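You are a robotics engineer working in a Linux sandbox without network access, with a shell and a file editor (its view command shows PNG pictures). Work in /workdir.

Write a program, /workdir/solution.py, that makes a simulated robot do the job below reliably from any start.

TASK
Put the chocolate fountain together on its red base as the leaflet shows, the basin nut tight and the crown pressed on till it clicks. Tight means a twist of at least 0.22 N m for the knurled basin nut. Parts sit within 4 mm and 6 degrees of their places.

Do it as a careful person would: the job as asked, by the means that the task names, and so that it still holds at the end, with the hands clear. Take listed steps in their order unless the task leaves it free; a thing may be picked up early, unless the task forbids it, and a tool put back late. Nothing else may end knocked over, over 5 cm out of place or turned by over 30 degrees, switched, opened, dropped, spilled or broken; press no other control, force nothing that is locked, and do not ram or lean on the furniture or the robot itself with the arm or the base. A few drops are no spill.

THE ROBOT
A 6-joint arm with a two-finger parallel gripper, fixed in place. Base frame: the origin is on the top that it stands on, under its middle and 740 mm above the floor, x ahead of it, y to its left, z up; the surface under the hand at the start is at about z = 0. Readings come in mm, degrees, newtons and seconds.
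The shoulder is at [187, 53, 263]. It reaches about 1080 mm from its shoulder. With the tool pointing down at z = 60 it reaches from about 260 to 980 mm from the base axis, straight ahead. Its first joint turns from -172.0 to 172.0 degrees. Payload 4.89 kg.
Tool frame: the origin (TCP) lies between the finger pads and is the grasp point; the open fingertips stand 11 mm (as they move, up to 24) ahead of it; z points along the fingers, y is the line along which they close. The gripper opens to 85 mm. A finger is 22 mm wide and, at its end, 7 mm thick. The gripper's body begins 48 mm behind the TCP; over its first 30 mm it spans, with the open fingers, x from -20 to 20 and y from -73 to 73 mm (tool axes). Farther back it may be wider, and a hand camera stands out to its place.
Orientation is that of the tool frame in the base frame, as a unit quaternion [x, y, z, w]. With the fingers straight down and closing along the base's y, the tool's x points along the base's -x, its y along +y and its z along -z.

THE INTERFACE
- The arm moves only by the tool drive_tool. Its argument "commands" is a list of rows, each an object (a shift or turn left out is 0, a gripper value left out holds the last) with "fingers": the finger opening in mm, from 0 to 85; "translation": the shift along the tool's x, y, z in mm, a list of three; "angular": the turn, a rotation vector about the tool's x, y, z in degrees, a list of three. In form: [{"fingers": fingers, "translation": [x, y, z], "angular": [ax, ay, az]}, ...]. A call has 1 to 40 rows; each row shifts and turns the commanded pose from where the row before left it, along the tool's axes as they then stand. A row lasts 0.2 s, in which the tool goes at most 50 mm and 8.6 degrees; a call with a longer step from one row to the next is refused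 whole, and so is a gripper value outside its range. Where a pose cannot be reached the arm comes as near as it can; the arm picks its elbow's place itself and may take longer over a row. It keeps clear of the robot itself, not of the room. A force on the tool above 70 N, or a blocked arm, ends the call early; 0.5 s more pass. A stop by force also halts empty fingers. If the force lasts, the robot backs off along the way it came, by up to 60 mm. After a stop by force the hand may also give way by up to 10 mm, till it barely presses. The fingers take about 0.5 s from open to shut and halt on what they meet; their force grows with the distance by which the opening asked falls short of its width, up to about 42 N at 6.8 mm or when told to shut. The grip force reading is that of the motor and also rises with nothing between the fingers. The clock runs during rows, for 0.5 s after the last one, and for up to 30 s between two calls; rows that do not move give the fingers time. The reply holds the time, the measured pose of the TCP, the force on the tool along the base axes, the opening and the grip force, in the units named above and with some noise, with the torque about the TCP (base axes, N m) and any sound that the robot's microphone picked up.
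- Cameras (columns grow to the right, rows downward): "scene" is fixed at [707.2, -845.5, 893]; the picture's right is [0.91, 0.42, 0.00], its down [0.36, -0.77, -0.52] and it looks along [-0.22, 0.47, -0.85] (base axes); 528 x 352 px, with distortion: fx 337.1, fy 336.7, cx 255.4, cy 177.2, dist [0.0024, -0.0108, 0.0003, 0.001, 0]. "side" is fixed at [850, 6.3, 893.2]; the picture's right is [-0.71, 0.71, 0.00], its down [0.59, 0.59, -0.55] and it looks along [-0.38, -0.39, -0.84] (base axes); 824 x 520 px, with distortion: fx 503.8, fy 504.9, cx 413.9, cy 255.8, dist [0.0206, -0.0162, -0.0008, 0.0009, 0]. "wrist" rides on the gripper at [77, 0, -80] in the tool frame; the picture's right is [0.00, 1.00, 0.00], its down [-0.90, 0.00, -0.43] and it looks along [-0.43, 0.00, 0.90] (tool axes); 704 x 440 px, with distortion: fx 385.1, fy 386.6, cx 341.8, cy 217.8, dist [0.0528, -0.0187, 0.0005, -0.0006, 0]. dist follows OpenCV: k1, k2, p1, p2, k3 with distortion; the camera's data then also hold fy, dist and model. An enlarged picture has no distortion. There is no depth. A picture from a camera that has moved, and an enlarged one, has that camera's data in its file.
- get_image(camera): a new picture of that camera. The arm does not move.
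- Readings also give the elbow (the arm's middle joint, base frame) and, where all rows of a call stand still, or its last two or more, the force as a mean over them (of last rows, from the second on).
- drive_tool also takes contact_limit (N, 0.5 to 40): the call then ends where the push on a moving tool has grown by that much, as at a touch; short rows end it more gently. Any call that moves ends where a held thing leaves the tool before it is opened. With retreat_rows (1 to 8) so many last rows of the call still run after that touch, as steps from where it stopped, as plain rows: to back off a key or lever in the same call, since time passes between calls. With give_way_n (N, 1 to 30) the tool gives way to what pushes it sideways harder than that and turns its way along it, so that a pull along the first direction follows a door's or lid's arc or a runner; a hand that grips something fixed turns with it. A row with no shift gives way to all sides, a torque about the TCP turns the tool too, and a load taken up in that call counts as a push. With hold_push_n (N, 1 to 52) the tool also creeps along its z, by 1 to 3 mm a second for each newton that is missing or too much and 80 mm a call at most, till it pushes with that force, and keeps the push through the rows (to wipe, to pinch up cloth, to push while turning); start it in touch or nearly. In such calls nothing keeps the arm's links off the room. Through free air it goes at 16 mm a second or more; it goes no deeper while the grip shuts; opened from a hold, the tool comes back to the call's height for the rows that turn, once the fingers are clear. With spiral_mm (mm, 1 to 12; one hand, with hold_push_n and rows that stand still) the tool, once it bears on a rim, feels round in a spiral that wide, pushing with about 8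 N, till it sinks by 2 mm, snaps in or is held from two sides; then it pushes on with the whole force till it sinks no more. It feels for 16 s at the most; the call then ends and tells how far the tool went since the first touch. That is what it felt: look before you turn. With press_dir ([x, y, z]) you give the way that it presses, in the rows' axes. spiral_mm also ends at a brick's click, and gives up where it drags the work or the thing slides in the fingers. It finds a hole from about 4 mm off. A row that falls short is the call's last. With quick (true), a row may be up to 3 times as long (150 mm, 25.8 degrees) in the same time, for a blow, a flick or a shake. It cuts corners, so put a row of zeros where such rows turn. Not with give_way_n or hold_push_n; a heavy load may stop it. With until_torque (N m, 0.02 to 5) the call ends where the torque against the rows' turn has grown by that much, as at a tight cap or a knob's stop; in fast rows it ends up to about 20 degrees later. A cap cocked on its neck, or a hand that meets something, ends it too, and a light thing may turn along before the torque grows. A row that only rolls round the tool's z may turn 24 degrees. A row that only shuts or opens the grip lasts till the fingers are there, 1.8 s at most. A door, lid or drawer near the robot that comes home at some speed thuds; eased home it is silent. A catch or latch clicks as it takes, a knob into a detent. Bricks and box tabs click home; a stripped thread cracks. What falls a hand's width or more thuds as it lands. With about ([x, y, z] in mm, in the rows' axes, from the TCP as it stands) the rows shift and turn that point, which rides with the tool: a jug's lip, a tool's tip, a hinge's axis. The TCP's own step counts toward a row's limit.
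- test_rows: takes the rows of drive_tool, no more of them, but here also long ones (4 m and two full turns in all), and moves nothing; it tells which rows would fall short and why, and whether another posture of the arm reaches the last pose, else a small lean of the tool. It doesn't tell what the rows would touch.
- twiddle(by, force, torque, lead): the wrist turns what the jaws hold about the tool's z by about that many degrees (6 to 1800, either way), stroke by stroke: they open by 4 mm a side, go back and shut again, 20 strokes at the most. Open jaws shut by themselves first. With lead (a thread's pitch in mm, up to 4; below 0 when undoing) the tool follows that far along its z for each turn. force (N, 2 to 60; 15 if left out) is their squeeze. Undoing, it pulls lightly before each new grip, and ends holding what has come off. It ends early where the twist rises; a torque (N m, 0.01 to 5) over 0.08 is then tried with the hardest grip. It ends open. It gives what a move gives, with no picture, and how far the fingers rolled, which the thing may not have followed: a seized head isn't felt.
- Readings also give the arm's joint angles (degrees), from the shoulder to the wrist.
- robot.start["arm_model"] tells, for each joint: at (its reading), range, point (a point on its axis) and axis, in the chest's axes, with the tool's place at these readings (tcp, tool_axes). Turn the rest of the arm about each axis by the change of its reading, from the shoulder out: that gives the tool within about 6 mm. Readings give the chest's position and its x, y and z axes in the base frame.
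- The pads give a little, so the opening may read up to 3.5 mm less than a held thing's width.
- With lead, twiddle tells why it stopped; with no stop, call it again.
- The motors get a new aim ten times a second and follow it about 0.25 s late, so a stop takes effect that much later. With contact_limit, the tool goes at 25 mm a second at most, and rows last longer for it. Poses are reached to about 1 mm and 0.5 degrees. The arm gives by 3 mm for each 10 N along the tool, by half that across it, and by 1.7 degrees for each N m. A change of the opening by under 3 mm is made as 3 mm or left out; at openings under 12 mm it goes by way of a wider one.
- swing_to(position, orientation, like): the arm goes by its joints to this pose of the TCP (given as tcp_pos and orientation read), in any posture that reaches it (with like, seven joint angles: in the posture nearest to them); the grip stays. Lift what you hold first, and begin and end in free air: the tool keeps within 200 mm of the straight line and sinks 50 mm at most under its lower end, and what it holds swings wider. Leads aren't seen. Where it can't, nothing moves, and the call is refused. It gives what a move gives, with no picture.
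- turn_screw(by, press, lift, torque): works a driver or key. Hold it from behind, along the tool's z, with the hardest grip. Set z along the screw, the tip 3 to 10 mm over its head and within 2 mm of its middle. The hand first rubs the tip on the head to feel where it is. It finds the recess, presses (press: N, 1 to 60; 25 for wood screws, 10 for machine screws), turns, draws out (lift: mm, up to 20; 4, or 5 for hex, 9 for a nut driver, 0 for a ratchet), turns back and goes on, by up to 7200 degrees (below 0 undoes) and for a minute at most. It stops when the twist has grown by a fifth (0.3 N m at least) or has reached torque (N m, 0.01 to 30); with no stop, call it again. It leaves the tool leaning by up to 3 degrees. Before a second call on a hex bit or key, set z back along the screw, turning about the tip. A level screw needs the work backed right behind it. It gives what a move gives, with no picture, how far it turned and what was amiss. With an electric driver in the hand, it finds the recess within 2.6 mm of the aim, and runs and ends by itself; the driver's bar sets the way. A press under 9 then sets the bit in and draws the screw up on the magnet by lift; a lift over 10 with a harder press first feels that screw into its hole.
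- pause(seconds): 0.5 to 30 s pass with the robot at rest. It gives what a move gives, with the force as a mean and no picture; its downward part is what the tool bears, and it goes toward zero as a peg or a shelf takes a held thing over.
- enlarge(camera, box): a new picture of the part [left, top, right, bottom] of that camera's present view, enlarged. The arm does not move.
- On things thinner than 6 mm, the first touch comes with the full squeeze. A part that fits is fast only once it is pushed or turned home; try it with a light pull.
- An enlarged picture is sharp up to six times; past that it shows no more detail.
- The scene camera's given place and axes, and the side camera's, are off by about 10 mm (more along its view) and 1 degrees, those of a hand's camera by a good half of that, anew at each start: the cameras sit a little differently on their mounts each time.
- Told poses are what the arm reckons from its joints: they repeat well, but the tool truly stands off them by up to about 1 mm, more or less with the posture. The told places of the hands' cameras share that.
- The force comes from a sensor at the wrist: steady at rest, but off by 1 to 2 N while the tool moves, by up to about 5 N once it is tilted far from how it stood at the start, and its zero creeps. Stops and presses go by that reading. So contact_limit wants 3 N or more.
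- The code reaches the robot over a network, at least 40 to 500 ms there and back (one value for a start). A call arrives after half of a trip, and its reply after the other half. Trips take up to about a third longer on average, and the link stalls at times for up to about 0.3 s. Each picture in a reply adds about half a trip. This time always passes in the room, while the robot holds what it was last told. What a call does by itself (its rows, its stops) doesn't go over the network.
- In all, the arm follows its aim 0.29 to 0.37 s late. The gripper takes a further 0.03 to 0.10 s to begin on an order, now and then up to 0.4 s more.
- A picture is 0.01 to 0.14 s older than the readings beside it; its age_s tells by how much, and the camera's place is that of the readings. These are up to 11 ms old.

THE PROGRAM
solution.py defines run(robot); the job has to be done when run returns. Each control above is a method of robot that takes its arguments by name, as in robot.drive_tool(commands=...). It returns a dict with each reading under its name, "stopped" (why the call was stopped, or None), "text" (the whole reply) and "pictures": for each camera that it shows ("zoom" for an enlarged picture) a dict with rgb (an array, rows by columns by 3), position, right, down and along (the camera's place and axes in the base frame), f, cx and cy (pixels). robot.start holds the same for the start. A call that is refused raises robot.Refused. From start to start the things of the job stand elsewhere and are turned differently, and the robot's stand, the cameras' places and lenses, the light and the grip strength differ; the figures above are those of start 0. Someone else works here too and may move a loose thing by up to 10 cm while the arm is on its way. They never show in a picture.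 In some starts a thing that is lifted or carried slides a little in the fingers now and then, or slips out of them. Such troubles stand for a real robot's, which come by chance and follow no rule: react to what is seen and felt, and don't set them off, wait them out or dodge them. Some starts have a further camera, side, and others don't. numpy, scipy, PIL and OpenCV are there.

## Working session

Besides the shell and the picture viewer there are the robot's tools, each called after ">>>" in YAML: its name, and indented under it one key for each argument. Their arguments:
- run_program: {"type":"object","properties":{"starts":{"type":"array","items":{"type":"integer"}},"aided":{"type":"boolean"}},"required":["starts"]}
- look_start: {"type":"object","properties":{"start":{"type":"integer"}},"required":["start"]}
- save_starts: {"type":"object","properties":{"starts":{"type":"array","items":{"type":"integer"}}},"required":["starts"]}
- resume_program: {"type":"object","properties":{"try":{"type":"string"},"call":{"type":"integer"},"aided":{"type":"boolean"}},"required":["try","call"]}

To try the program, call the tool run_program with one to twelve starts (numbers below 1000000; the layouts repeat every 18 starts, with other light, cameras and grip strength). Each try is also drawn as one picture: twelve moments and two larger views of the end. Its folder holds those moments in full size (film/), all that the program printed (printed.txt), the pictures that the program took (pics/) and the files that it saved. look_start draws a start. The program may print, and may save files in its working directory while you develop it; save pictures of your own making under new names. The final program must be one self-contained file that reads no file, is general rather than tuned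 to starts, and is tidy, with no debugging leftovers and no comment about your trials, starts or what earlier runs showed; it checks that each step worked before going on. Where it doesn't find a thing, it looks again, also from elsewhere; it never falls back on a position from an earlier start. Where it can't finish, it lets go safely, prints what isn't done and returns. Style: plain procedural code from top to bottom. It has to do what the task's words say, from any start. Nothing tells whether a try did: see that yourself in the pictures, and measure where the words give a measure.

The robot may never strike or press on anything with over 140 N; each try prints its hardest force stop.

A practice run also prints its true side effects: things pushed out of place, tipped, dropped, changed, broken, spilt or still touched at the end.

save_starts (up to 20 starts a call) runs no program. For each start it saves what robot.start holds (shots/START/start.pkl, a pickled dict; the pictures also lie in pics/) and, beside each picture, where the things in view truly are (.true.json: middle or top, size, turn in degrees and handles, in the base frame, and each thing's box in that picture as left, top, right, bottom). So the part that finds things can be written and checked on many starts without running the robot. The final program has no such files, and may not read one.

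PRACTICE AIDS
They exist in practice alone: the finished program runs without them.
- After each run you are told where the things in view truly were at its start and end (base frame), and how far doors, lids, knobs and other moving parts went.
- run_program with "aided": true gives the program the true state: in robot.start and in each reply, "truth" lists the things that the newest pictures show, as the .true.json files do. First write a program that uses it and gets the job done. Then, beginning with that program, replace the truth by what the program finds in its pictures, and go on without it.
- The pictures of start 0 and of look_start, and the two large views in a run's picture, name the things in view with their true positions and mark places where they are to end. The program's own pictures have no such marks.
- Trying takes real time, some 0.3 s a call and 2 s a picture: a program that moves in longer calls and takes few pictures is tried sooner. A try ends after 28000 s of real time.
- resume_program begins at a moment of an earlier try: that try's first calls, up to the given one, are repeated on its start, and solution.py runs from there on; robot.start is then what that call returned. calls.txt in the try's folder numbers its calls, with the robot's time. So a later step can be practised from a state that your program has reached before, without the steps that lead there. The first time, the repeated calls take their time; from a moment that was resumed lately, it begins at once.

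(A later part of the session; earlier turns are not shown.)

```bash
cd /workdir && cat src/b_vision.py
```

```text
# ---------------------------------------------------------------- pictures

def view_of(picture, on_wrist):
    rgb = picture['rgb']
    axes = Rotation.from_matrix(np.c_[picture['right'], picture['down'], picture['along']]).as_matrix()
    return {'told': frame(picture['position'], axes), 'on_wrist': on_wrist, 'gap': state['gap'], 'rgb': rgb,
            'image': cv2.GaussianBlur(np.sqrt(rgb.astype(np.float32)), (0, 0), 1.0), 'f': picture['f'],
            'centre': np.array([picture['cx'], picture['cy']]), 'size': np.array(rgb.shape[1::-1])}


def camera_of(view):
    return view['told'] @ state['correction'] if view['on_wrist'] else view['told']


def project(view, points):
    seen = apply(inv(camera_of(view)), points)
    return view['centre'] + view['f'] * seen[..., :2] / np.maximum(seen[..., 2:], 1)


def unproject(view, pixels, height):
    camera = camera_of(view)
    rays = np.c_[(pixels - view['centre']) / view['f'], np.ones(len(pixels))] @ camera[:3, :3].T
    return camera[:3, 3] + rays * (height - camera[2, 3]) / np.minimum(rays[:, 2:], -0.05)


def pixels_per_mm(view, name, pose):
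    return view['f'] / norm(apply(pose, [0, 0, RINGS[name][0][1]]) - camera_of(view)[:3, 3])


def hidden_by(name, pose, points, eye, grow):
    steps = np.minimum(np.r_[np.arange(1.5, 40, 0.75), np.arange(40, 260, 2.0)], norm(eye - points, axis=1)[:, None])
    return inside(name, pose, points[:, None] + unit(eye - points)[:, None] * steps[..., None], grow).any(1)


def in_sight(view, name, pose, points, others):
    """Which of a part's points are in the picture, unhidden by itself, other parts or the fingers."""
    world, eye = apply(pose, points), camera_of(view)[:3, 3]
    hidden = hidden_by(name, pose, world, eye, -1)
    for other, other_pose in others:
        hidden |= hidden_by(other, other_pose, world, eye, 3)
    if view['on_wrist']:
        to_tool = state['mount'] @ inv(view['told'])
        rays = apply(to_tool, eye + unit(world - eye)[:, None] * np.minimum(
            np.arange(60, 140, 2.0), norm(eye - world, axis=1)[:, None])[..., None])
        x, y, z = abs(rays[..., 0]), abs(rays[..., 1]) - view['gap'] / 2, rays[..., 2]
        finger = (x < 12.5) & (y < 9) & (z < finger_reach(view['gap']) + 1)
        hidden |= ((y > -0.7) & (finger | (x < 15) & (y < 18) & (z < 3) | (x < 21) & (y < 45) & (z < -15))).any(1)
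    pixels = project(view, world)
    return ~hidden & (pixels > 3).all(1) & (pixels < view['size'] - 4).all(1)


def shown_edges(view, name, pose, others, count):
    points, directions = edges_of(name, count, apply(inv(pose), camera_of(view)[:3, 3]))
    seen = in_sight(view, name, pose, points, others)
    return points[seen], directions[seen]


def finger_reach(gap):
    """How far the fingertips stand ahead of the TCP."""
    return np.sqrt(57 ** 2 - (gap / 2 - 5.3) ** 2) - 32.2


def edge_field(view, shrink, blur):
    """Edge directions as doubled-angle vectors, whose length saturates with the contrast."""
    fields = view.setdefault('fields', {})
    if (shrink, blur) not in fields:
        image = np.sqrt(view['rgb'].astype(np.float32))
        image = cv2.resize(image, None, fx=1 / shrink, fy=1 / shrink, interpolation=cv2.INTER_AREA)
        gx, gy = cv2.Scharr(image, -1, 1, 0) / 16, cv2.Scharr(image, -1, 0, 1) / 16
        field = np.dstack([(gx * gx - gy * gy).sum(2), 2 * (gx * gy).sum(2)])
        field /= (gx * gx + gy * gy).sum(2, keepdims=True) + 0.6
        fields[shrink, blur] = cv2.GaussianBlur(field, (0, 0), blur)
    return fields[shrink, blur]


def drawn(view, points, directions, poses):
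    """The edges as the picture would show them, batch by batch of poses: columns, rows and directions."""
    points, directions = points.T.astype(np.float32), directions.T.astype(np.float32)
    (cx, cy), f = view['centre'].tolist(), float(view['f'])
    for first in range(0, len(poses), 2000):
        seen = (inv(camera_of(view)) @ poses[first:first + 2000]).astype(np.float32)
        p, d = seen[:, :3, :3] @ points + seen[:, :3, 3:], seen[:, :3, :3] @ directions
        x, y = p[:, 0] / np.maximum(p[:, 2], 1), p[:, 1] / np.maximum(p[:, 2], 1)
        yield cx + f * x, cy + f * y, d[:, 0] - x * d[:, 2], d[:, 1] - y * d[:, 2]


def match(view, points, directions, poses, shrink=1, blur=1.0):
    """For each pose, how well the picture's edges run along the given ones (up to 1)."""
    if len(points) < 12:
        return np.zeros(len(poses))
    field, scores = edge_field(view, shrink, blur), []
    for u, v, du, dv in drawn(view, points, directions, poses):
        found = cv2.remap(field, (u + 0.5) / shrink - 0.5, (v + 0.5) / shrink - 0.5, cv2.INTER_LINEAR)
        along = found[..., 0] * (dv * dv - du * du) - 2 * found[..., 1] * du * dv
        scores.append((along / (du * du + dv * dv + 1e-6)).mean(1))
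    return np.concatenate(scores)


def edge_distances(view):
    """For twelve directions, each pixel's distance from the nearest edge that runs that way."""
    if 'distances' not in view:
        gx, gy = cv2.Scharr(view['image'], -1, 1, 0) * 12, cv2.Scharr(view['image'], -1, 0, 1) * 12
        edges = cv2.Canny(gx.astype(np.int16), gy.astype(np.int16), 25, 50, L2gradient=True)
        tool, corners = view['told'] @ inv(state['mount']), np.array(list(product((-1, 1), repeat=3)))
        clutter = [apply(tool, (box[:3] + corners * (box[3:] + 2)) * [1, side, 1])
                   for box in hand_boxes(view['gap'])[:2] for side in (-1, 1)]
        for points in clutter + [leaflet_points()]:
            cv2.fillConvexPoly(edges, cv2.convexHull(project(view, points).astype(np.int32)), 0)
        angle = np.degrees(np.arctan2(2 * (gx * gy).sum(2), (gx * gx - gy * gy).sum(2))) / 2 + 90
        blanks = [(edges == 0) | (abs(wrap(angle - way, 180)) > 17) for way in range(0, 180, 15)]
        distances = [cv2.distanceTransform(blank.astype(np.uint8), cv2.DIST_L2, 3) for blank in blanks]
        view['distances'] = np.pad(np.minimum(distances, 99), ((0, 0), (1, 1), (1, 1)), constant_values=99)
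    return view['distances']


def nearness(view, points, directions, poses, tolerance):
    """For each pose, the share of the given edges that have a like edge within so many pixels."""
    distances, scores = edge_distances(view), []
    for u, v, du, dv in drawn(view, points, directions, poses):
        way = (np.arctan2(dv, du) * (12 / np.pi) + 12.5).astype(int) % 12
        at = np.ravel_multi_index((way, (v + 1.5).astype(int), (u + 1.5).astype(int)), distances.shape, mode='clip')
        scores.append(np.exp(-0.5 / tolerance ** 2 * distances.ravel()[at] ** 2).mean(1))
    return np.concatenate(scores)


def nearest_edges(view, pose, points, directions, reach):
    """Look across each model edge for a picture edge: found or not, its pixel, and the normal."""
    pixels = project(view, apply(pose, points))
    along = unit(project(view, apply(pose, points + 0.1 * directions)) - pixels)
    normals = np.c_[along[:, 1], -along[:, 0]]
    offsets = np.arange(-reach - 1, reach + 1.01, 0.5)
    grid = pixels[:, None] + offsets[None, :, None] * normals[:, None]
    profile = np.mean([cv2.remap(view['image'], (grid + k * along[:, None]).astype(np.float32), None,
                                 cv2.INTER_LINEAR, borderMode=cv2.BORDER_REPLICATE) for k in (-1.5, 0, 1.5)], 0)
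    slope = norm(profile[:, 2:] - profile[:, :-2], axis=-1)
    before, here, after, offsets = slope[:, :-2], slope[:, 1:-1], slope[:, 2:], offsets[2:-2]
    peaks = (here >= after) & (here > before) & (here > 0.15)
    best = np.argmax(peaks * here / (here + 0.6) * np.exp(-0.5 * (offsets / reach) ** 2), 1)
    between = 0.25 * (before - after) / np.minimum(before - 2 * here + after, -1e-6)
    offset = offsets[best] + between[np.arange(len(best)), best]
    return peaks.any(1), pixels + offset[:, None] * normals, normals


def fit(view, name, pose, spread, points, directions):
    """Pull a nearly right pose onto the picture's edges. Gives it with the share of edges found."""
    if len(points) < 12:
        return pose, 0.0
    pivot, change = points[:, 2].mean(), np.zeros(6)
    stiffness = 1 / np.maximum(spread, 1e-3) ** 2
    for reach_mm in (1.0, 0.6, 0.35):
        reach = max(2.5, reach_mm * pixels_per_mm(view, name, pose))
        found, pixels, normals = nearest_edges(view, nudged(pose, change, pivot), points, directions, reach)
        if found.sum() < 12:
            return pose, 0.0

        def misses(c):
            now = project(view, apply(nudged(pose, c, pivot), points[found]))
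            return ((now - pixels[found]) * normals[found]).sum(1) * 3 / reach

        for _ in range(4):
            miss = misses(change)
            slopes = np.stack([(misses(change + d) - miss) / 0.01 for d in 0.01 * np.eye(6)], 1)
            weight = 1 / (1 + miss ** 2) ** 2
            change = change - np.linalg.solve(slopes.T @ (weight[:, None] * slopes) + np.diag(stiffness),
                                              slopes.T @ (weight * miss) + stiffness * change)
    return nudged(pose, change, pivot), (abs(misses(change)) < 1.2).sum() / max(len(points), 60)


def refine(view, name, pose, slack, others=(), guesses=None):
    """The best pose near a guess, and its quality. The slack is given across the axis, along it and in tilt."""
    spread = np.array([slack[0], slack[0], slack[1], slack[2], slack[2], 30 * (name == 'auger')], float)
    edges, rng = shown_edges(view, name, pose, others, 36), np.random.default_rng(1)
    if len(edges[0]) < 12:
        return pose, 0.0

    def best_fit(starts):
        results = [fit(view, name, start, spread, *shown_edges(view, name, start, others, 72)) for start in starts]
        return max(results, key=lambda result: result[1])

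    poses, shrink = pose[None] if guesses is None else guesses, max(1, round(pixels_per_mm(view, name, pose) / 2))
    for scale, blur in ((1, 2.0), (0.35, 1.5), (0.12, 1.0), (0.05, 1.0)):
        changes = rng.uniform(-scale, scale, (3000, 6)) * spread
        poses = np.concatenate([poses, nudged(poses[rng.integers(len(poses), size=3000)], changes, edges[0][:, 2].mean())])
        poses = poses[np.argsort(-match(view, *edges, poses, shrink, blur))[:25]]
    best, quality = best_fit([pose, poses[0], poses[12]])
    if name == 'auger':
        # Screwed along its axis the auger looks alike but for its ends.
        spins = np.arange(-380, 381, 10)[:, None] * UP
        poses = best @ frame(spins * AUGER_PITCH / 360, turn(spins))
        scores = [match(view, *shown_edges(view, name, start, others, 36), start[None], shrink) for start in poses]
        return best_fit([best, *poses[np.argsort(-np.ravel(scores))[:4]]])
    return best, quality


def best_apart(poses, scores, count, distance):
    """The best poses that lie at least a distance apart."""
    chosen, scores = [], scores.copy()
    while len(chosen) < count and len(scores) and scores.max() > 0:
        best = scores.argmax()
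        chosen.append((poses[best], scores[best]))
        scores[norm(poses[:, :2, 3] - poses[best, :2, 3], axis=1) < distance] = 0
    return chosen


def pixel_grid(view, step):
    return np.mgrid[2:view['size'][0] - 2:step, 2:view['size'][1] - 2:step].reshape(2, -1).T.astype(float)


def upright_candidates(view, name, height):
    """Where in a wide picture a part may be standing at about a height, the likeliest first."""
    top = RINGS[name][0][1]
    poses = frame(unproject(view, pixel_grid(view, 2), height + top + 3) - [0, 0, top])
    points, directions = stacked([ring(r, z, 16) for r, z in RINGS[name]])
    poses = poses[np.argsort(-match(view, points, directions, poses, 1, 1.2))[:1500]]
    spins = range(0, 360, 60) if name == 'auger' else [0]
    poses = np.concatenate([poses @ frame(rotation=turn([0, 0, spin])) for spin in spins])
    return best_apart(poses, match(view, *edges_of(name, 36), poses), 4, 12)


def spread_edges(name, eye, count):
    """So many edge points, spread evenly over what an eye sees of a part."""
    points, directions = edges_of(name, 72, eye)
    sight = unit(eye - middle_of(name))
    seen = ~hidden_by(name, np.eye(4), points, eye, -1) & (norm(np.cross(directions, sight), axis=1) > 0.4)
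    flat, chosen, gaps = np.cross(points[seen], sight), [0], np.inf
    while len(chosen) < count:
        gaps = np.minimum(gaps, norm(flat - flat[chosen[-1]], axis=1))
        chosen.append(gaps.argmax())
    return points[seen][chosen], directions[seen][chosen]


def unsteadiness(name, poses):
    """A handicap for attitudes in which a part could lie only if something props it up."""
    slant = np.arccos(np.clip(poses[:, 2, 2], -1, 1))
    heights = reach_down(name, np.cos(slant + np.radians([[0], [-30], [-15], [15], [30]])))
    return np.minimum(0.01 * (heights[0] - heights.min(0)), 0.12)


def fallen_candidates(view, name):
    """Where in a wide picture a part may lie any way up, on the table or on the fountain, the likeliest first."""
    middle, eye, rng = middle_of(name), camera_of(view)[:3, 3], np.random.default_rng(1)
    size = norm(np.array(OUTLINE[name]) - middle[1:], axis=1).max()
    tolerance = max(2, round(size * view['f'] / eye[2] / 14))
    pixels = pixel_grid(view, int(1.5 * tolerance))
    spots = [unproject(view, pixels, TRAY_FLOOR)]
    for floor in np.arange(SEAT['nut'], fountain_top(), 25):
        level = unproject(view, pixels, floor)
        spots.append(level[norm(level[:, :2] - where['base'][:2, 3], axis=1) < 95])
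    spots = np.vstack(spots)
    spots = spots[unit(spots - eye)[:, 2] < -0.6]
    rays = unit(spots - eye)
    across = unit(np.cross(rays, [1, 0, 0]))
    sights, found, scores = np.stack([across, np.cross(-rays, across), -rays], -1), [], []
    for slant, spin in product(range(0, 181, 15), range(0, 360, 90) if name == 'auger' else [0]):
        slanted, poses = turn([0, -slant, 0]) @ turn([0, 0, spin]), []
        edges = spread_edges(name, middle + eye[2] * slanted[2], 32)
        for roll in np.linspace(0, 360, 1 + int(44 * np.sin(np.radians(slant))), endpoint=False):
            axes = sights @ (turn([0, 0, roll]) @ slanted)
            middles = spots + rays * (reach_down(name, axes[:, 2, 2]) / rays[:, 2])[:, None]
            tried = frame(middles - axes @ middle, axes)
            poses.extend(tried[np.argsort(-nearness(view, *edges, tried, tolerance))[:10]])
        poses = np.array(poses)
        poses = poses[np.argsort(unsteadiness(name, poses) - nearness(view, *edges, poses, tolerance))[:24]]
        edges = spread_edges(name, middle + eye[2] * slanted[2], 90)
        for scale, pixels_off in ((1, tolerance / 2), (0.5, 1.2), (0.25, 1.2)):
            changes = rng.uniform(-scale, scale, (400, 6)) * np.r_[[size / 12] * 3, 7, 7, 45 * (name == 'auger')]
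            tried = nudged(poses[:, None], changes, middle[2])
            score = nearness(view, *edges, tried.reshape(-1, 4, 4), pixels_off).reshape(len(poses), -1)
            poses = tried[np.arange(len(poses)), score.argmax(1)]
        found.extend(poses)
        scores.extend(score.max(1) - unsteadiness(name, poses))
    return best_apart(np.array(found), np.array(scores), 6, 20)


def base_candidates(view):
    """Red discs of the base's size, the likeliest first."""
    r, g, b = cv2.GaussianBlur(view['rgb'], (0, 0), 1).astype(np.float32).transpose(2, 0, 1)
    red = ((r > 1.9 * g) & (r > 1.9 * b) & (r > 35)).astype(np.float32)
    pixels = pixel_grid(view, 2)
    centres = unproject(view, pixels[red[pixels[:, 1].astype(int), pixels[:, 0].astype(int)] > 0], 45)
    centres = centres[(norm(centres[:, :2], axis=1) < 1150) & (centres[:, 2] < 46)][:30000] * [1, 1, 0]
    if not len(centres):
        return []

    def redness(radius):
        pixels = project(view, centres[:, None] + ring(radius, 45, 20)[0])
        return cv2.remap(red, pixels.astype(np.float32), None, cv2.INTER_LINEAR).mean(1)

    return best_apart(frame(centres), (redness(38) + redness(58)) / 2 - redness(105) - 0.3, 3, 120)


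def tray_places(view):
    """The middles of the blue patches that have about a tray's size."""
    r, g, b = cv2.GaussianBlur(view['rgb'], (0, 0), 1).astype(np.float32).transpose(2, 0, 1)
    count, labels = cv2.connectedComponents(((b > 1.15 * r) & (b > 25)).astype(np.uint8))
    places = []
    for label in np.flatnonzero(np.bincount(labels.ravel(), minlength=count)[1:] > 150) + 1:
        patch = unproject(view, np.argwhere(labels == label)[:, ::-1], TRAY_FLOOR)
        middle, size, _ = cv2.minAreaRect(patch[:, :2].astype(np.float32))
        if 150 < max(size) < 420 and norm(np.array(middle) - where['base'][:2, 3]) < 650:
            places.append(np.r_[middle, 0])
    return places


def on_leaflet(points):
    """From the sheet's own axes to those of its stand."""
    return points @ turn([LEAFLET_SLOPE, 0, 0]).T


def leaflet_points():
    half, height = LEAFLET_SIZE[0] / 2, LEAFLET_SIZE[1]
    return apply(where['leaflet'], on_leaflet(np.mgrid[-half:half:22j, 0:height:16j, 0:1].reshape(3, -1).T))


def leaflet_in(view):
    """The pose of the leaflet's stand (origin amid the sheet's lower edge, y to its back), and a score."""
    half, height = LEAFLET_SIZE[0] / 2, LEAFLET_SIZE[1]
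    curves = [line((-half, y, 0), (half, y, 0), 14) for y in (0, 94, 182, height)]
    curves += [line((x, 0, 0), (x, height, 0), 14) for x in (-half, half)]
    curves += [line((x, 94, 0), (x, 270, 0), 6) for x in (-100, 0, 100)]
    edges = [on_leaflet(part) for part in stacked(curves)]
    angle, x, y = np.mgrid[0:360:4, -200:201:14, 90:420:8].reshape(3, -1)
    poses = frame(where['base'][:3, 3], turn(angle[:, None] * UP)) @ frame(np.c_[x, y, 6 + 0 * x])
    facing = (unit(camera_of(view)[:3, 3] - poses[:, :3, 3]) * (poses[:, :3, :3] @ on_leaflet(UP))).sum(1)
    poses, rng = poses[facing > 0.4], np.random.default_rng(1)
    for scale, blur in ((1, 2.0), (0.5, 1.5), (0.2, 1.0)):
        poses = poses[np.argsort(-match(view, *edges, poses, 1, blur))[:100]]
        poses = nudged(np.repeat(poses, 50, 0), rng.uniform(-scale, scale, (5000, 6)) * [10, 10, 4, 1, 1, 3])
    scores = match(view, *edges, poses)
    return poses[scores.argmax()], scores.max()
```

```bash
cd /workdir && cat src/c_arm.py src/d_room.py
```

```text
# ---------------------------------------------------------------- the arm

def note(reply):
    if 'tcp_pos' in reply:
        state['tool'] = frame(reply['tcp_pos'], Rotation.from_quat(reply['orientation']).as_matrix())
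        state['gap'] = reply['finger_gap']
        state['joints'] = np.array(reply['joint angles'])[state['arm']['used']]
    state['heard'] += str(reply.get('heard') or '')
    return reply


def arm_of(start):
    model = start['arm_model']
    used = np.flatnonzero(norm(model['axis'], axis=1))
    chest = frame(start['chest position'], np.array(start['chest axes']).T)
    return {'used': used, 'at': np.array(model['at'])[used], 'range': np.array(model['range'])[used],
            'points': apply(chest, model['point'])[used], 'axes': unit(np.array(model['axis'])[used] @ chest[:3, :3].T),
            'tool': chest @ frame(model['tcp'], Rotation.from_matrix(np.array(model['tool_axes']).T).as_matrix())}


def forward(joints):
    """The tool's pose, and a point and the axis of each joint, at these joint angles."""
    arm, moved, points, axes = state['arm'], np.eye(4), [], []
    for point, axis, angle in zip(arm['points'], arm['axes'], np.radians(joints - arm['at'])):
        points.append(apply(moved, point))
        axes.append(moved[:3, :3] @ axis)
        step = np.eye(4)
        step[:3, :3] = cv2.Rodrigues(axis * angle)[0]
        step[:3, 3] = point - step[:3, :3] @ point
        moved = moved @ step
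    return moved @ arm['tool'], np.array(points), np.array(axes)


def joints_for(pose):
    """The joint angles for a tool pose with the elbow up, or None where it is out of easy reach."""
    limits = state['arm']['range']
    swing = bearing(pose[:3, 3] - state['arm']['points'][0]) - 12
    joints = np.array([swing, 25, 95, 120, 90, wrap(swing - bearing(pose[:3, 1]) + 90)])
    for _ in range(25):
        tool, points, axes = forward(joints)
        miss = np.r_[pose[:3, 3] - tool[:3, 3], 300 * cv2.Rodrigues(pose[:3, :3] @ tool[:3, :3].T)[0].ravel()]
        if norm(miss) < 0.5:
            joints[5] = wrap(joints[5])
            within = (joints > limits[:, 0] + 8).all() and (joints < limits[:, 1] - 8).all()
            return joints if within and joints[2] > 18 and 25 < joints[4] < 155 else None
        slopes = np.vstack([np.cross(axes, tool[:3, 3] - points).T, 300 * axes.T])
        change = np.degrees(np.linalg.solve(slopes.T @ slopes + 25 * np.eye(6), slopes.T @ miss))
        joints = joints + change * min(1, 25 / abs(change).max())
    return None


def downward(yaw, pitch=0, roll=0):
    """The tool's axes with the fingers down. Pitch swings the camera over the fingertips."""
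    return turn([0, 0, yaw]) @ np.diag([-1., 1., -1.]) @ turn([0, pitch, 0]) @ turn([roll, 0, 0])


def rows_between(start, end, step):
    spin = Rotation.from_matrix(start[:3, :3].T @ end[:3, :3]).as_rotvec(degrees=True)
    shift = end[:3, 3] - start[:3, 3]
    count = int(max(norm(shift) / step, norm(spin) / 8)) + 1
    return [{'translation': (shift / count @ start[:3, :3] @ turn(spin * i / count)).tolist(),
             'angular': (spin / count).tolist()} for i in range(count)]


def drive(rows, **options):
    for first in range(0, len(rows), 40):
        reply = note(state['robot'].drive_tool(commands=rows[first:first + 40], **options))
        if reply['stopped']:
            break
    return reply


def move(*poses, step=40, **options):
    """Go straight from pose to pose. Tells whether the tool got to the last one."""
    way = [state['tool'], *poses]
    rows = [row for start, end in zip(way, way[1:]) for row in rows_between(start, end, step)]
    reply = drive(rows if options else rows + [{}], **options)
    return not reply['stopped'] and norm(state['tool'][:3, 3] - poses[-1][:3, 3]) < 4


def set_fingers(opening):
    drive([{'fingers': float(opening)}, {}, {}])


# ---------------------------------------------------------------- room to move

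def obstacles(skip=(), wary=False):
    """Points on the things around. When wary, also where tall loose parts may have been moved to."""
    half, height = LEAFLET_SIZE[0] / 2, LEAFLET_SIZE[1]
    sheet = np.mgrid[-half:half:22j, 0:height:16j, 0:1].reshape(3, -1).T
    points = [apply(where['leaflet'], on_leaflet(sheet))] if 'leaflet' in where else [np.full((1, 3), 1e4)]
    for name in OUTLINE:
        if name in where and name not in skip:
            points.append(hull_of(name, where[name]))
            if wary and name not in fitted:
                points += [where[name][:3, 3] * [1, 1, 0] + ring(r, points[-1][:, 2].max(), 12)[0] for r in (45, 90)]
    return np.vstack(points)


def hand_boxes(gap):
    """Middles and half sizes of the boxes that enclose the hand's half with y > 0."""
    side, tip = gap / 2, finger_reach(gap)
    return np.array([[0, side + 4, tip - 12, 11, 4, 12], [0, side + 10, tip - 44, 14, 10, 22],
                     [0, 0, -63, 20, side + 31, 15], [0, 0, -120, 43, 43, 45],
                     [-45, 0, -88, 22, 22, 22], [68, 0, -92, 27, 16, 16]])


def distance_to_rod(points, start, end):
    along = np.clip((points - start) @ (end - start) / max(norm(end - start) ** 2, 1), 0, 1)
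    return norm(points - start - along[:, None] * (end - start), axis=1).min()


def room(pose, gap, points):
    """The least distance from the hand, the arm and what it holds to the points; -1000 if out of reach."""
    joints = joints_for(pose)
    if joints is None:
        return -1000
    _, (hub, shoulder, elbow, forearm_end, wrist, _), axes = forward(joints)
    upper_end = elbow + axes[1] * (axes[1] @ (shoulder - elbow))
    neck = apply(pose, [0, 0, apply(inv(pose), wrist)[2]])
    chain = [shoulder, upper_end, elbow, forearm_end, wrist, neck, apply(pose, [0, 0, -120])]
    gaps = [distance_to_rod(points, a, b) - radius for a, b, radius in zip(chain, chain[1:], (55, 55, 45, 45, 45, 42))]
    hand = apply(pose, [[0, 0, 0], [80, 0, -90], [0, 0, -120], [0, 0, -240]])
    gaps += [distance_to_rod(hand, a, b) - 110 for a, b in ((hub * [1, 1, 0], hub), (hub, shoulder), (shoulder, upper_end))]
    local = apply(inv(pose), points)
    local[:, 1] = abs(local[:, 1])
    gaps += [norm(np.maximum(abs(local - box[:3]) - box[3:], 0), axis=1).min() for box in hand_boxes(gap)]
    if state['held']:
        radius, height = np.max(OUTLINE[state['held']], 0)
        local = apply(inv(pose @ state['grip']), points)
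        beyond = np.c_[np.hypot(local[:, 0], local[:, 1]) - radius, abs(local[:, 2] - height / 2) - height / 2]
        gaps.append(norm(np.maximum(beyond, 0), axis=1).min())
    return min(gaps)


def roomiest(options, gap, points, enough=35):
    """Of options given as (poses to pass, handicap), the poses with the most room for the least turning."""
    best, best_score = None, -500
    for poses, handicap in options:
        least = min(room(pose, gap, points) for pose in poses)
        if least > 0:
            score = min(least, enough) - handicap - 0.03 * abs(joints_for(poses[0]) - state['joints']).max()
            if score > best_score:
                best, best_score = poses, score
    return best


def highest_over(pose, height):
    """The pose raised to a height, or as near to it as the arm reaches."""
    for rise in np.arange(height - pose[2, 3], 0, -20):
        if joints_for(raised(pose, rise + 10)) is not None:
            return raised(pose, rise)
    return pose


def crossing(start, end):
    """Poses on the straight line between two, turning as the joints would."""
    first, last = joints_for(start), joints_for(end)
    first = state['joints'] if first is None else first
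    count = 1 + int(max(abs(last - first).max() / 30, norm(end[:3, 3] - start[:3, 3]) / 60))
    return [frame(start[:3, 3] + share * (end[:3, 3] - start[:3, 3]), forward(first + share * (last - first))[0][:3, :3])
            for share in np.arange(1, count) / count] + [end]


def travel(goal):
    """Go up, across and down to a pose, high enough to clear everything."""
    points, best, most = obstacles([state['held']], wary=True), None, -np.inf
    for height in range(160, 461, 50):
        start, end = highest_over(state['tool'], height), highest_over(goal, height)
        way = [start] + crossing(start, end)
        least = min([room(pose, state['gap'], points) for pose in way[1:-1]], default=50)
        if least > most + 3:
            best, most = way, least
        if least >= 40:
            break
    return move(*best, goal, step=30 if state['held'] else 45)


def viewpoint(target, distance, yaws=range(0, 360, 30), pitches=(10, -10, 30)):
    """A free pose from which the hand's camera looks at a point, or None."""
    eye = apply(state['mount'], [0, 0, distance])
    options = [([frame(target - downward(yaw, pitch) @ eye, downward(yaw, pitch))], 3 * rank)
               for rank, pitch in enumerate(pitches) for yaw in yaws]
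    poses = roomiest(options, 85, obstacles())
    return None if poses is None else poses[0]
```

```bash
cd /workdir && cat src/e_find.py src/f_job.py
```

```text
# ---------------------------------------------------------------- finding things

def look(points=None):
    """A wrist picture, enlarged round the points if any are given."""
    size = state['wide']['size']
    middle, half = size / 2, size / 2
    if points is not None:
        pixels = project(dict(state['wide'], told=state['tool'] @ state['mount']), points)
        half = size / 2 * np.clip(((np.ptp(pixels, axis=0) + 16) / size).max(), 0.17, 1)
        middle = np.clip((pixels.min(0) + pixels.max(0)) / 2, half, size - half)
    reply = note(state['robot'].enlarge(camera='wrist', box=np.r_[middle - half, middle + half].tolist()))
    view = view_of(reply['pictures']['zoom'], True)
    state['tool'] = view['told'] @ inv(state['mount'])
    return view


def fixed_views():
    """Undistorted pictures of the cameras in the room."""
    views = []
    for camera, picture in state['robot'].start['pictures'].items():
        if camera != 'wrist':
            height, width = picture['rgb'].shape[:2]
            reply = state['robot'].enlarge(camera=camera, box=[0, 0, width, height])
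            views.append(view_of(reply['pictures']['zoom'], False))
    return views


def others_than(name):
    poses = dict(where)
    if state['held']:
        poses[state['held']] = state['tool'] @ state['grip']
    return [(other, pose) for other, pose in poses.items() if other in OUTLINE and other != name]


def measure(name, pose, slack, guesses=None):
    """Look closely at a part that should be near a pose. Gives its pose, or None if it is not there."""
    hull = hull_of(name, pose)
    view = look(np.vstack([hull + shift for shift in ring(slack[0], 0, 4)[0]]))
    found, quality = refine(view, name, pose, slack, others_than(name), guesses)
    return found if quality > (0.42 if name == 'auger' else 0.6) else None


def scan(names, height=0):
    """Look for upright parts in all that the hand's camera sees. Gives the names of those still missing."""
    wide, missing = look(), []
    for name in names:
        tried = [refine(wide, name, pose, (4, 2, 0), others_than(name))
                 for pose, _ in upright_candidates(wide, name, height)]
        for pose, quality in sorted(tried, key=lambda result: -result[1])[:2]:
            pose = measure(name, pose, (3, 3, 0.5)) if quality > 0.5 else None
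            if pose is not None:
                where[name] = pose
                break
        else:
            missing.append(name)
    return missing


def search(names, first_places=()):
    """Look for parts from above: at the given places, over the trays, then all round the base."""
    def places():
        yield from first_places
        yield from tray_places(fixed_views()[0])
        yield from apply(where['base'], ring(280, 0, 8)[0])

    for name in names:
        where.pop(name, None)
    for place in places():
        pose = viewpoint(place * [1, 1, 0], 420)
        if pose is not None and travel(pose):
            names = scan(names)
        if not names:
            break
    return names


def calibrate(pose, views):
    """Solve for the camera's error on its mount and for the base's place, from views all round the base."""
    points, directions = edges_of('base', 120)

    def adopt(x):
        state['correction'] = frame(x[:3], turn(x[3:6]))
        return frame([x[6], x[7], 0]) @ pose

    def misses(x):
        base = adopt(x)
        return np.concatenate([((project(view, apply(base, seen)) - pixels) * normals).sum(1) * 3 / reach
                               for view, seen, pixels, normals, reach in matches] + [x[:6] / [5, 5, 5, 0.5, 0.5, 0.5]])

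    x, matches = np.zeros(8), []
    for reach_mm in (None, 1.5, 0.8, 0.5):
        base, matches = adopt(x), []
        for view in views:
            near = base if reach_mm else refine(view, 'base', base, (20, 10, 0))[0]
            seen = in_sight(view, 'base', near, points, [])
            reach = max(2, (reach_mm or 1.5) * pixels_per_mm(view, 'base', near))
            found, pixels, normals = nearest_edges(view, near, points[seen], directions[seen], reach)
            matches.append((view, points[seen][found], pixels[found], normals[found], reach))
        result = least_squares(misses, x, loss='cauchy' if reach_mm else 'soft_l1')
        x = result.x
    return adopt(x), np.mean(abs(result.fun) < 1.2)


def find_base():
    """Find the base and the leaflet, and calibrate the hand's camera on the base."""
    views = fixed_views()
    candidates = [(score, pose) for view in views for pose, score in base_candidates(view)]
    for _, pose in sorted(candidates, key=lambda candidate: -candidate[0]):
        where['base'] = pose
        where['leaflet'] = max((leaflet_in(view) for view in views), key=lambda result: result[1])[0]
        above = viewpoint(pose[:3, 3], 420)
        nearer = base_candidates(look()) if above is not None and travel(above) else []
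        if not nearer:
            continue
        base = where['base'] = nearer[0][0]
        middle, close_views = apply(base, [0, 0, 60]), []
        for swing, distance in ((-90, 240), (0, 300), (90, 240), (0, 200)):
            yaw = bearing(middle) - 15 + swing
            stand = viewpoint(middle, distance, yaw + np.array([0, -20, 20]), (0, 15))
            if stand is not None and travel(stand):
                close_views.append(look(apply(base, ring(80, 60, 12)[0])))
        if len(close_views) >= 3:
            where['base'], quality = calibrate(base, close_views)
            if quality > 0.7:
                return True
        state['correction'] = np.eye(4)
    return False


def peg_yaw():
    """How the square drive peg on the base is turned, or None if it does not show."""
    corners = 3.9 * np.array([[1, 1], [-1, 1], [-1, -1], [1, -1]])
    sides = stacked([line((*a, 94.7), (*b, 94.7), 8) for a, b in zip(corners, np.roll(corners, 1, 0))])
    view = look(apply(where['base'], ring(12, 92, 8)[0]))
    x, y, yaw = np.mgrid[-1.5:1.6:0.15, -1.5:1.6:0.15, 0:90:1].reshape(3, -1)
    poses = frame(where['base'][:3, 3] + np.c_[x, y, 0 * x], turn(yaw[:, None] * UP))
    scores = match(view, *sides, poses, 1, 1.5)
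    return yaw[scores.argmax()] if scores.max() > 0.4 else None


# ---------------------------------------------------------------- handling the parts

def opening_for(name):
    return GRIP[name][0] + (12 if name == 'basin' else 17)


def grasps_of(name):
    """Tool poses in a part's frame from which it can be gripped, each with a handicap."""
    width, lowest, leans = GRIP[name]
    for lean in leans:
        sine, cosine = np.sin(np.radians(lean)), np.cos(np.radians(lean))
        for yaw in range(0, 360, 15):
            if name == 'basin':
                rim = 83.5 * np.sign(lean) * heading(yaw + 90) + 35 * UP
                yield frame(rim, downward(yaw, 0, lean)) @ frame([0, 0, -6]), 0
            else:
                height = lowest + finger_reach(width) * cosine + 11 * sine
                yield frame(12 * sine * heading(yaw) + height * UP, downward(yaw, lean)), lean / 2


def backed_off(name, tool):
    """The tool drawn back so far that its open fingers are clear of the part."""
    return tool @ frame([0, 0, -50]) if name == 'basin' else raised(tool, 55)


def levelled(pose):
    """The pose set exactly upright if it is nearly so."""
    return frame(pose[:3, 3], turn([0, 0, bearing(pose[:3, 0])])) if tilt(pose) < 2.5 else pose


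def still_held():
    """Measure how the part sits in the fingers now. Tells whether it is still there."""
    name = state['held']
    if state['gap'] > GRIP[name][0] / 2:
        seen = measure(name, state['tool'] @ state['grip'], (2, 3, 2))
        if seen is None:
            slides = np.random.default_rng(1).uniform(-1, 1, (20000, 6)) * [10, 0, 14, 0, 25, 0]
            guesses = state['tool'] @ frame(slides[:, :3], turn(slides[:, 3:])) @ state['grip']
            seen = measure(name, state['tool'] @ state['grip'], (3, 3, 3), guesses)
        if seen is not None:
            state['grip'] = inv(state['tool']) @ seen
        return True
    where[name], state['held'] = state['tool'] @ state['grip'], None
    return False


def take(name):
    """Grip a part where it was last seen and lift it. Tells whether it is in the hand."""
    part, opening = levelled(where[name]), opening_for(name)
    options = [([backed_off(name, part @ grasp), part @ grasp], handicap) for grasp, handicap in grasps_of(name)]
    poses = roomiest(options, opening, np.vstack([obstacles([name]), *state['snags']]))
    if poses is None:
        return False
    grasp = inv(part) @ poses[1]
    set_fingers(opening)
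    seen = measure(name, part, (8, 4, 2)) if travel(poses[0]) else None
    for _ in range(3):
        if seen is None:
            break
        where[name] = part = frame(seen[:3, 3], part[:3, :3])
        if norm((part @ grasp - state['tool'])[:3, 3]) < 1.2:
            state['held'], state['grip'], state['source'] = name, inv(state['tool']) @ seen, part
            set_fingers(0)
            move(raised(state['tool'], 35), step=8)
            return still_held()
        if norm((part @ grasp - state['tool'])[:3, 3]) > 15:
            move(backed_off(name, part @ grasp))
        if not move(part @ grasp, step=5, contact_limit=7):
            tips = np.array([[0, 1, 0], [0, -1, 0]]) * (opening / 2 + 4) + [0, 0, finger_reach(opening)]
            state['snags'].append(apply(state['tool'], tips))
            break
        seen = measure(name, seen, (4, 4, 2))
    move(backed_off(name, state['tool']), step=15)
    return False


def let_go():
    name = state['held']
    where[name], state['held'] = state['tool'] @ state['grip'], None
    set_fingers(opening_for(name))
    move(backed_off(name, state['tool']), step=15)


def fountain_top():
    return max(hull_of(name, where[name])[:, 2].max() for name in fitted)


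def on_axis(height, yaw=0):
    """An upright pose on the fountain's axis."""
    return raised(where['base'], height) @ frame(rotation=turn([0, 0, yaw]))


def follow_fountain():
    """Measure the fountain's axis on its uppermost guiding part. Tells whether it was there."""
    guide = [name for name in fitted if name in ('base', 'basin', 'nut', 'tower')][-1]
    seen = measure(guide, where[guide], (6, 1.5, 0.2))
    if seen is None:
        return False
    top = [0, 0, RINGS[guide][0][1]]
    place_fountain(apply(seen, top))
    yaw = peg_yaw() if state['held'] == 'auger' else bearing(where['base'][:3, 0])
    if yaw is not None:
        where['base'][:3, :3] = turn([0, 0, yaw])
    return yaw is not None


def place_fountain(point):
    for name in fitted:
        where[name] = frame([point[0], point[1], SEAT[name]], where['base'][:3, :3])


def find_fountain_again():
    """Look for the fountain from above, after it has been moved."""
    pose = viewpoint(apply(where['base'], [0, 0, 60]), 400)
    if pose is not None and travel(pose):
        if 'basin' not in fitted:
            for base, _ in base_candidates(look())[:1]:
                place_fountain(base[:3, 3])
        elif not scan(['basin'], SEAT['basin']):
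            place_fountain(where['basin'][:3, 3])


def line_up(name, twist):
    """Bring the held part just over the fountain's axis. Tells whether it is there."""
    for _ in range(4):
        top, options = fountain_top(), []
        for yaw in range(twist, twist + 360, 90 if name == 'auger' else 15):
            hover, seat = (on_axis(z, yaw) @ inv(state['grip']) for z in (top + 5, SEAT[name]))
            aside = unit((on_axis(0) - hover @ state['mount'])[:3, 3] * [1, 1, 0]) * (0 if name in TIERS else 30)
            options.append(([frame(aside + 20 * UP) @ hover, hover, seat], 0))
        poses = roomiest(options, state['gap'], obstacles([name, *fitted]))
        if poses is None:
            return False
        wanted = bearing((poses[1] @ state['grip'])[:3, 0])
        arrived = travel(poses[0])
        if not still_held():
            return False
        if not (arrived and follow_fountain()):
            find_fountain_again()
            continue
        yaw = wanted - bearing(where['base'][:3, 0])
        goal = on_axis(top + 5, twist + 90 * round((yaw - twist) / 90) if name == 'auger' else yaw)
        for share in (1, 0.7, 0.5, 0.5):
            part = state['tool'] @ state['grip']
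            hover = frame((1 - share) * (part - goal)[:3, 3]) @ goal @ inv(state['grip'])
            if joints_for(hover) is None or not move(hover, step=8):
                break
            if not still_held():
                return False
            miss = inv(goal) @ state['tool'] @ state['grip']
            if norm(miss[:2, 3]) < 0.9 and tilt(miss) < 1 and abs(bearing(miss[:3, 0])) < 2.5:
                return True
    return False


def above_rest(name):
    return (state['tool'] @ state['grip'])[2, 3] - REST.get(name, SEAT[name])


def press(newtons, **options):
    drive([{}] * 5, hold_push_n=newtons, press_dir=(-UP @ state['tool'][:3, :3]).tolist(), **options)


def slide_on(name):
    """Lower the held part, giving way sideways, and feel for the way if it catches. Tells whether it rests."""
    for attempt in range(4):
        if attempt == 2:
            press(6, spiral_mm=2)
        move(raised(state['tool'], -above_rest(name) - 3), step=2.5, contact_limit=7, give_way_n=1.5)
        if state['gap'] < GRIP[name][0] / 2:
            return still_held()
        if above_rest(name) < (4 if attempt else 1.2):
            return True
    move(raised(state['tool'], fountain_top() + 10 - (state['tool'] @ state['grip'])[2, 3]), step=5)
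    return False


def on_fountain(name):
    """Where a part is that sits at any height on the fountain's axis, or None."""
    heights = np.arange(SEAT[name] - 1, max(fountain_top(), SEAT[name] + 2), 0.5)
    yaw = bearing((inv(where['base']) @ where[name])[:3, 0])
    return measure(name, on_axis(max(where[name][2, 3], SEAT[name]), yaw), (1.5, 1.5, 1),
                   np.array([on_axis(z, yaw) for z in heights]))


def is_home(name):
    """Check from aside that a part sits in its place."""
    stand = viewpoint(on_axis(SEAT[name] + RINGS[name][0][1] / 2)[:3, 3], 260, pitches=(-12, 0))
    seen = on_fountain(name) if stand is not None and travel(stand) else None
    if seen is None:
        return False
    where[name] = seen
    return abs(seen[2, 3] - SEAT[name]) < 2.5 and tilt(seen) < 3 and apart(seen, where['base']) < 3.5


def takes_twist():
    """Grip the nut and turn on by degrees. Tells whether the wrist feels it to be tight."""
    idle, twists = drive([{}] * 2)['ft_torque'][2], []
    set_fingers(0)
    while len(twists) < 22 and sum(twist > NUT_TORQUE - 0.03 for twist in twists) < 2:
        twists.append(drive([{'angular': [0, 0, 2]}, {}, {}])['ft_torque'][2] - idle)
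    set_fingers(opening_for('nut'))
    return sum(twist > NUT_TORQUE - 0.03 for twist in twists) == 2


def screw_nut():
    """Run the nut down its thread and tighten it, centring the hand anew every two turns."""
    stalled = False
    for _ in range(9):
        nut = on_fountain('nut')
        if nut is None:
            return False
        place_fountain(nut[:3, 3])
        grasp = frame(nut[:3, 3] + 26 * UP, downward(bearing(nut[:3, 3]) + 30))
        move(*crossing(state['tool'], grasp), step=8)
        if stalled and takes_twist():
            move(backed_off('nut', state['tool']), step=15)
            return True
        reply = note(state['robot'].twiddle(by=720, force=20, torque=NUT_TORQUE, lead=NUT_PITCH))
        where['nut'] = on_axis(nut[2, 3] - reply.get('fingers rolled', 0) / 360 * NUT_PITCH)
        stalled = bool(reply['stopped'])
    return False


def snap_crown():
    """Press the held crown on till it clicks."""
    for newtons in (12, 18):
        if 'snap' not in state['heard']:
            press(newtons)
    return 'snap' in state['heard']


def fit_part(name):
    """Fetch a part and put it on the fountain, trying again where a step fails."""
    twists = [0, 5, -5, 10, -10] * 2
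    for _ in range(10):
        if state['held'] or take(name):
            state['heard'] = ''
            if not (line_up(name, twists.pop(0)) and slide_on(name)) and state['held']:
                continue
        if state['held']:
            fast = name != 'crown' or snap_crown()
            let_go()
            if name == 'nut':
                fast = screw_nut()
            if is_home(name) and fast:
                return True
        else:
            set_fingers(85)
            if search([name], [where[name][:3, 3]]):
                return False
    return False


def clear_away():
    """Set down what is still held, and take the hand away from everything."""
    if state['held']:
        back = frame(state['source'][:3, 3], levelled(state['tool'] @ state['grip'])[:3, :3]) @ inv(state['grip'])
        if joints_for(raised(back, 30)) is not None:
            travel(raised(back, 30))
        move(raised(state['tool'], -(state['tool'] @ state['grip'])[2, 3]), step=3, contact_limit=6)
        let_go()
    move(highest_over(state['tool'], 360))


def assemble():
    move(highest_over(state['tool'], 350))
    if not find_base():
        return
    fitted.append('base')
    search(['tower', 'basin', *TIERS, 'auger', 'crown', 'nut'])
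    for name in ORDER:
        if name not in where and search([name]) or not fit_part(name):
            return
        fitted.append(name)
        place_fountain(where['base'][:3, 3])
        state['snags'].clear()


def run(robot):
    where.clear()
    fitted.clear()
    state.update(robot=robot, arm=arm_of(robot.start), correction=np.eye(4), held=None, heard='', snags=[])
    note(robot.pause(seconds=0.5))
    state['wide'] = view_of(robot.get_image(camera='wrist')['pictures']['wrist'], True)
    state['mount'] = inv(state['tool']) @ state['wide']['told']
    try:
        assemble()
    except robot.Refused as refusal:
        print('A move was refused:', refusal)
    clear_away()
    undone = [name for name in ORDER if name not in fitted]
    print('Not done: ' + ', '.join(undone) if undone else 'The fountain is assembled.')
```

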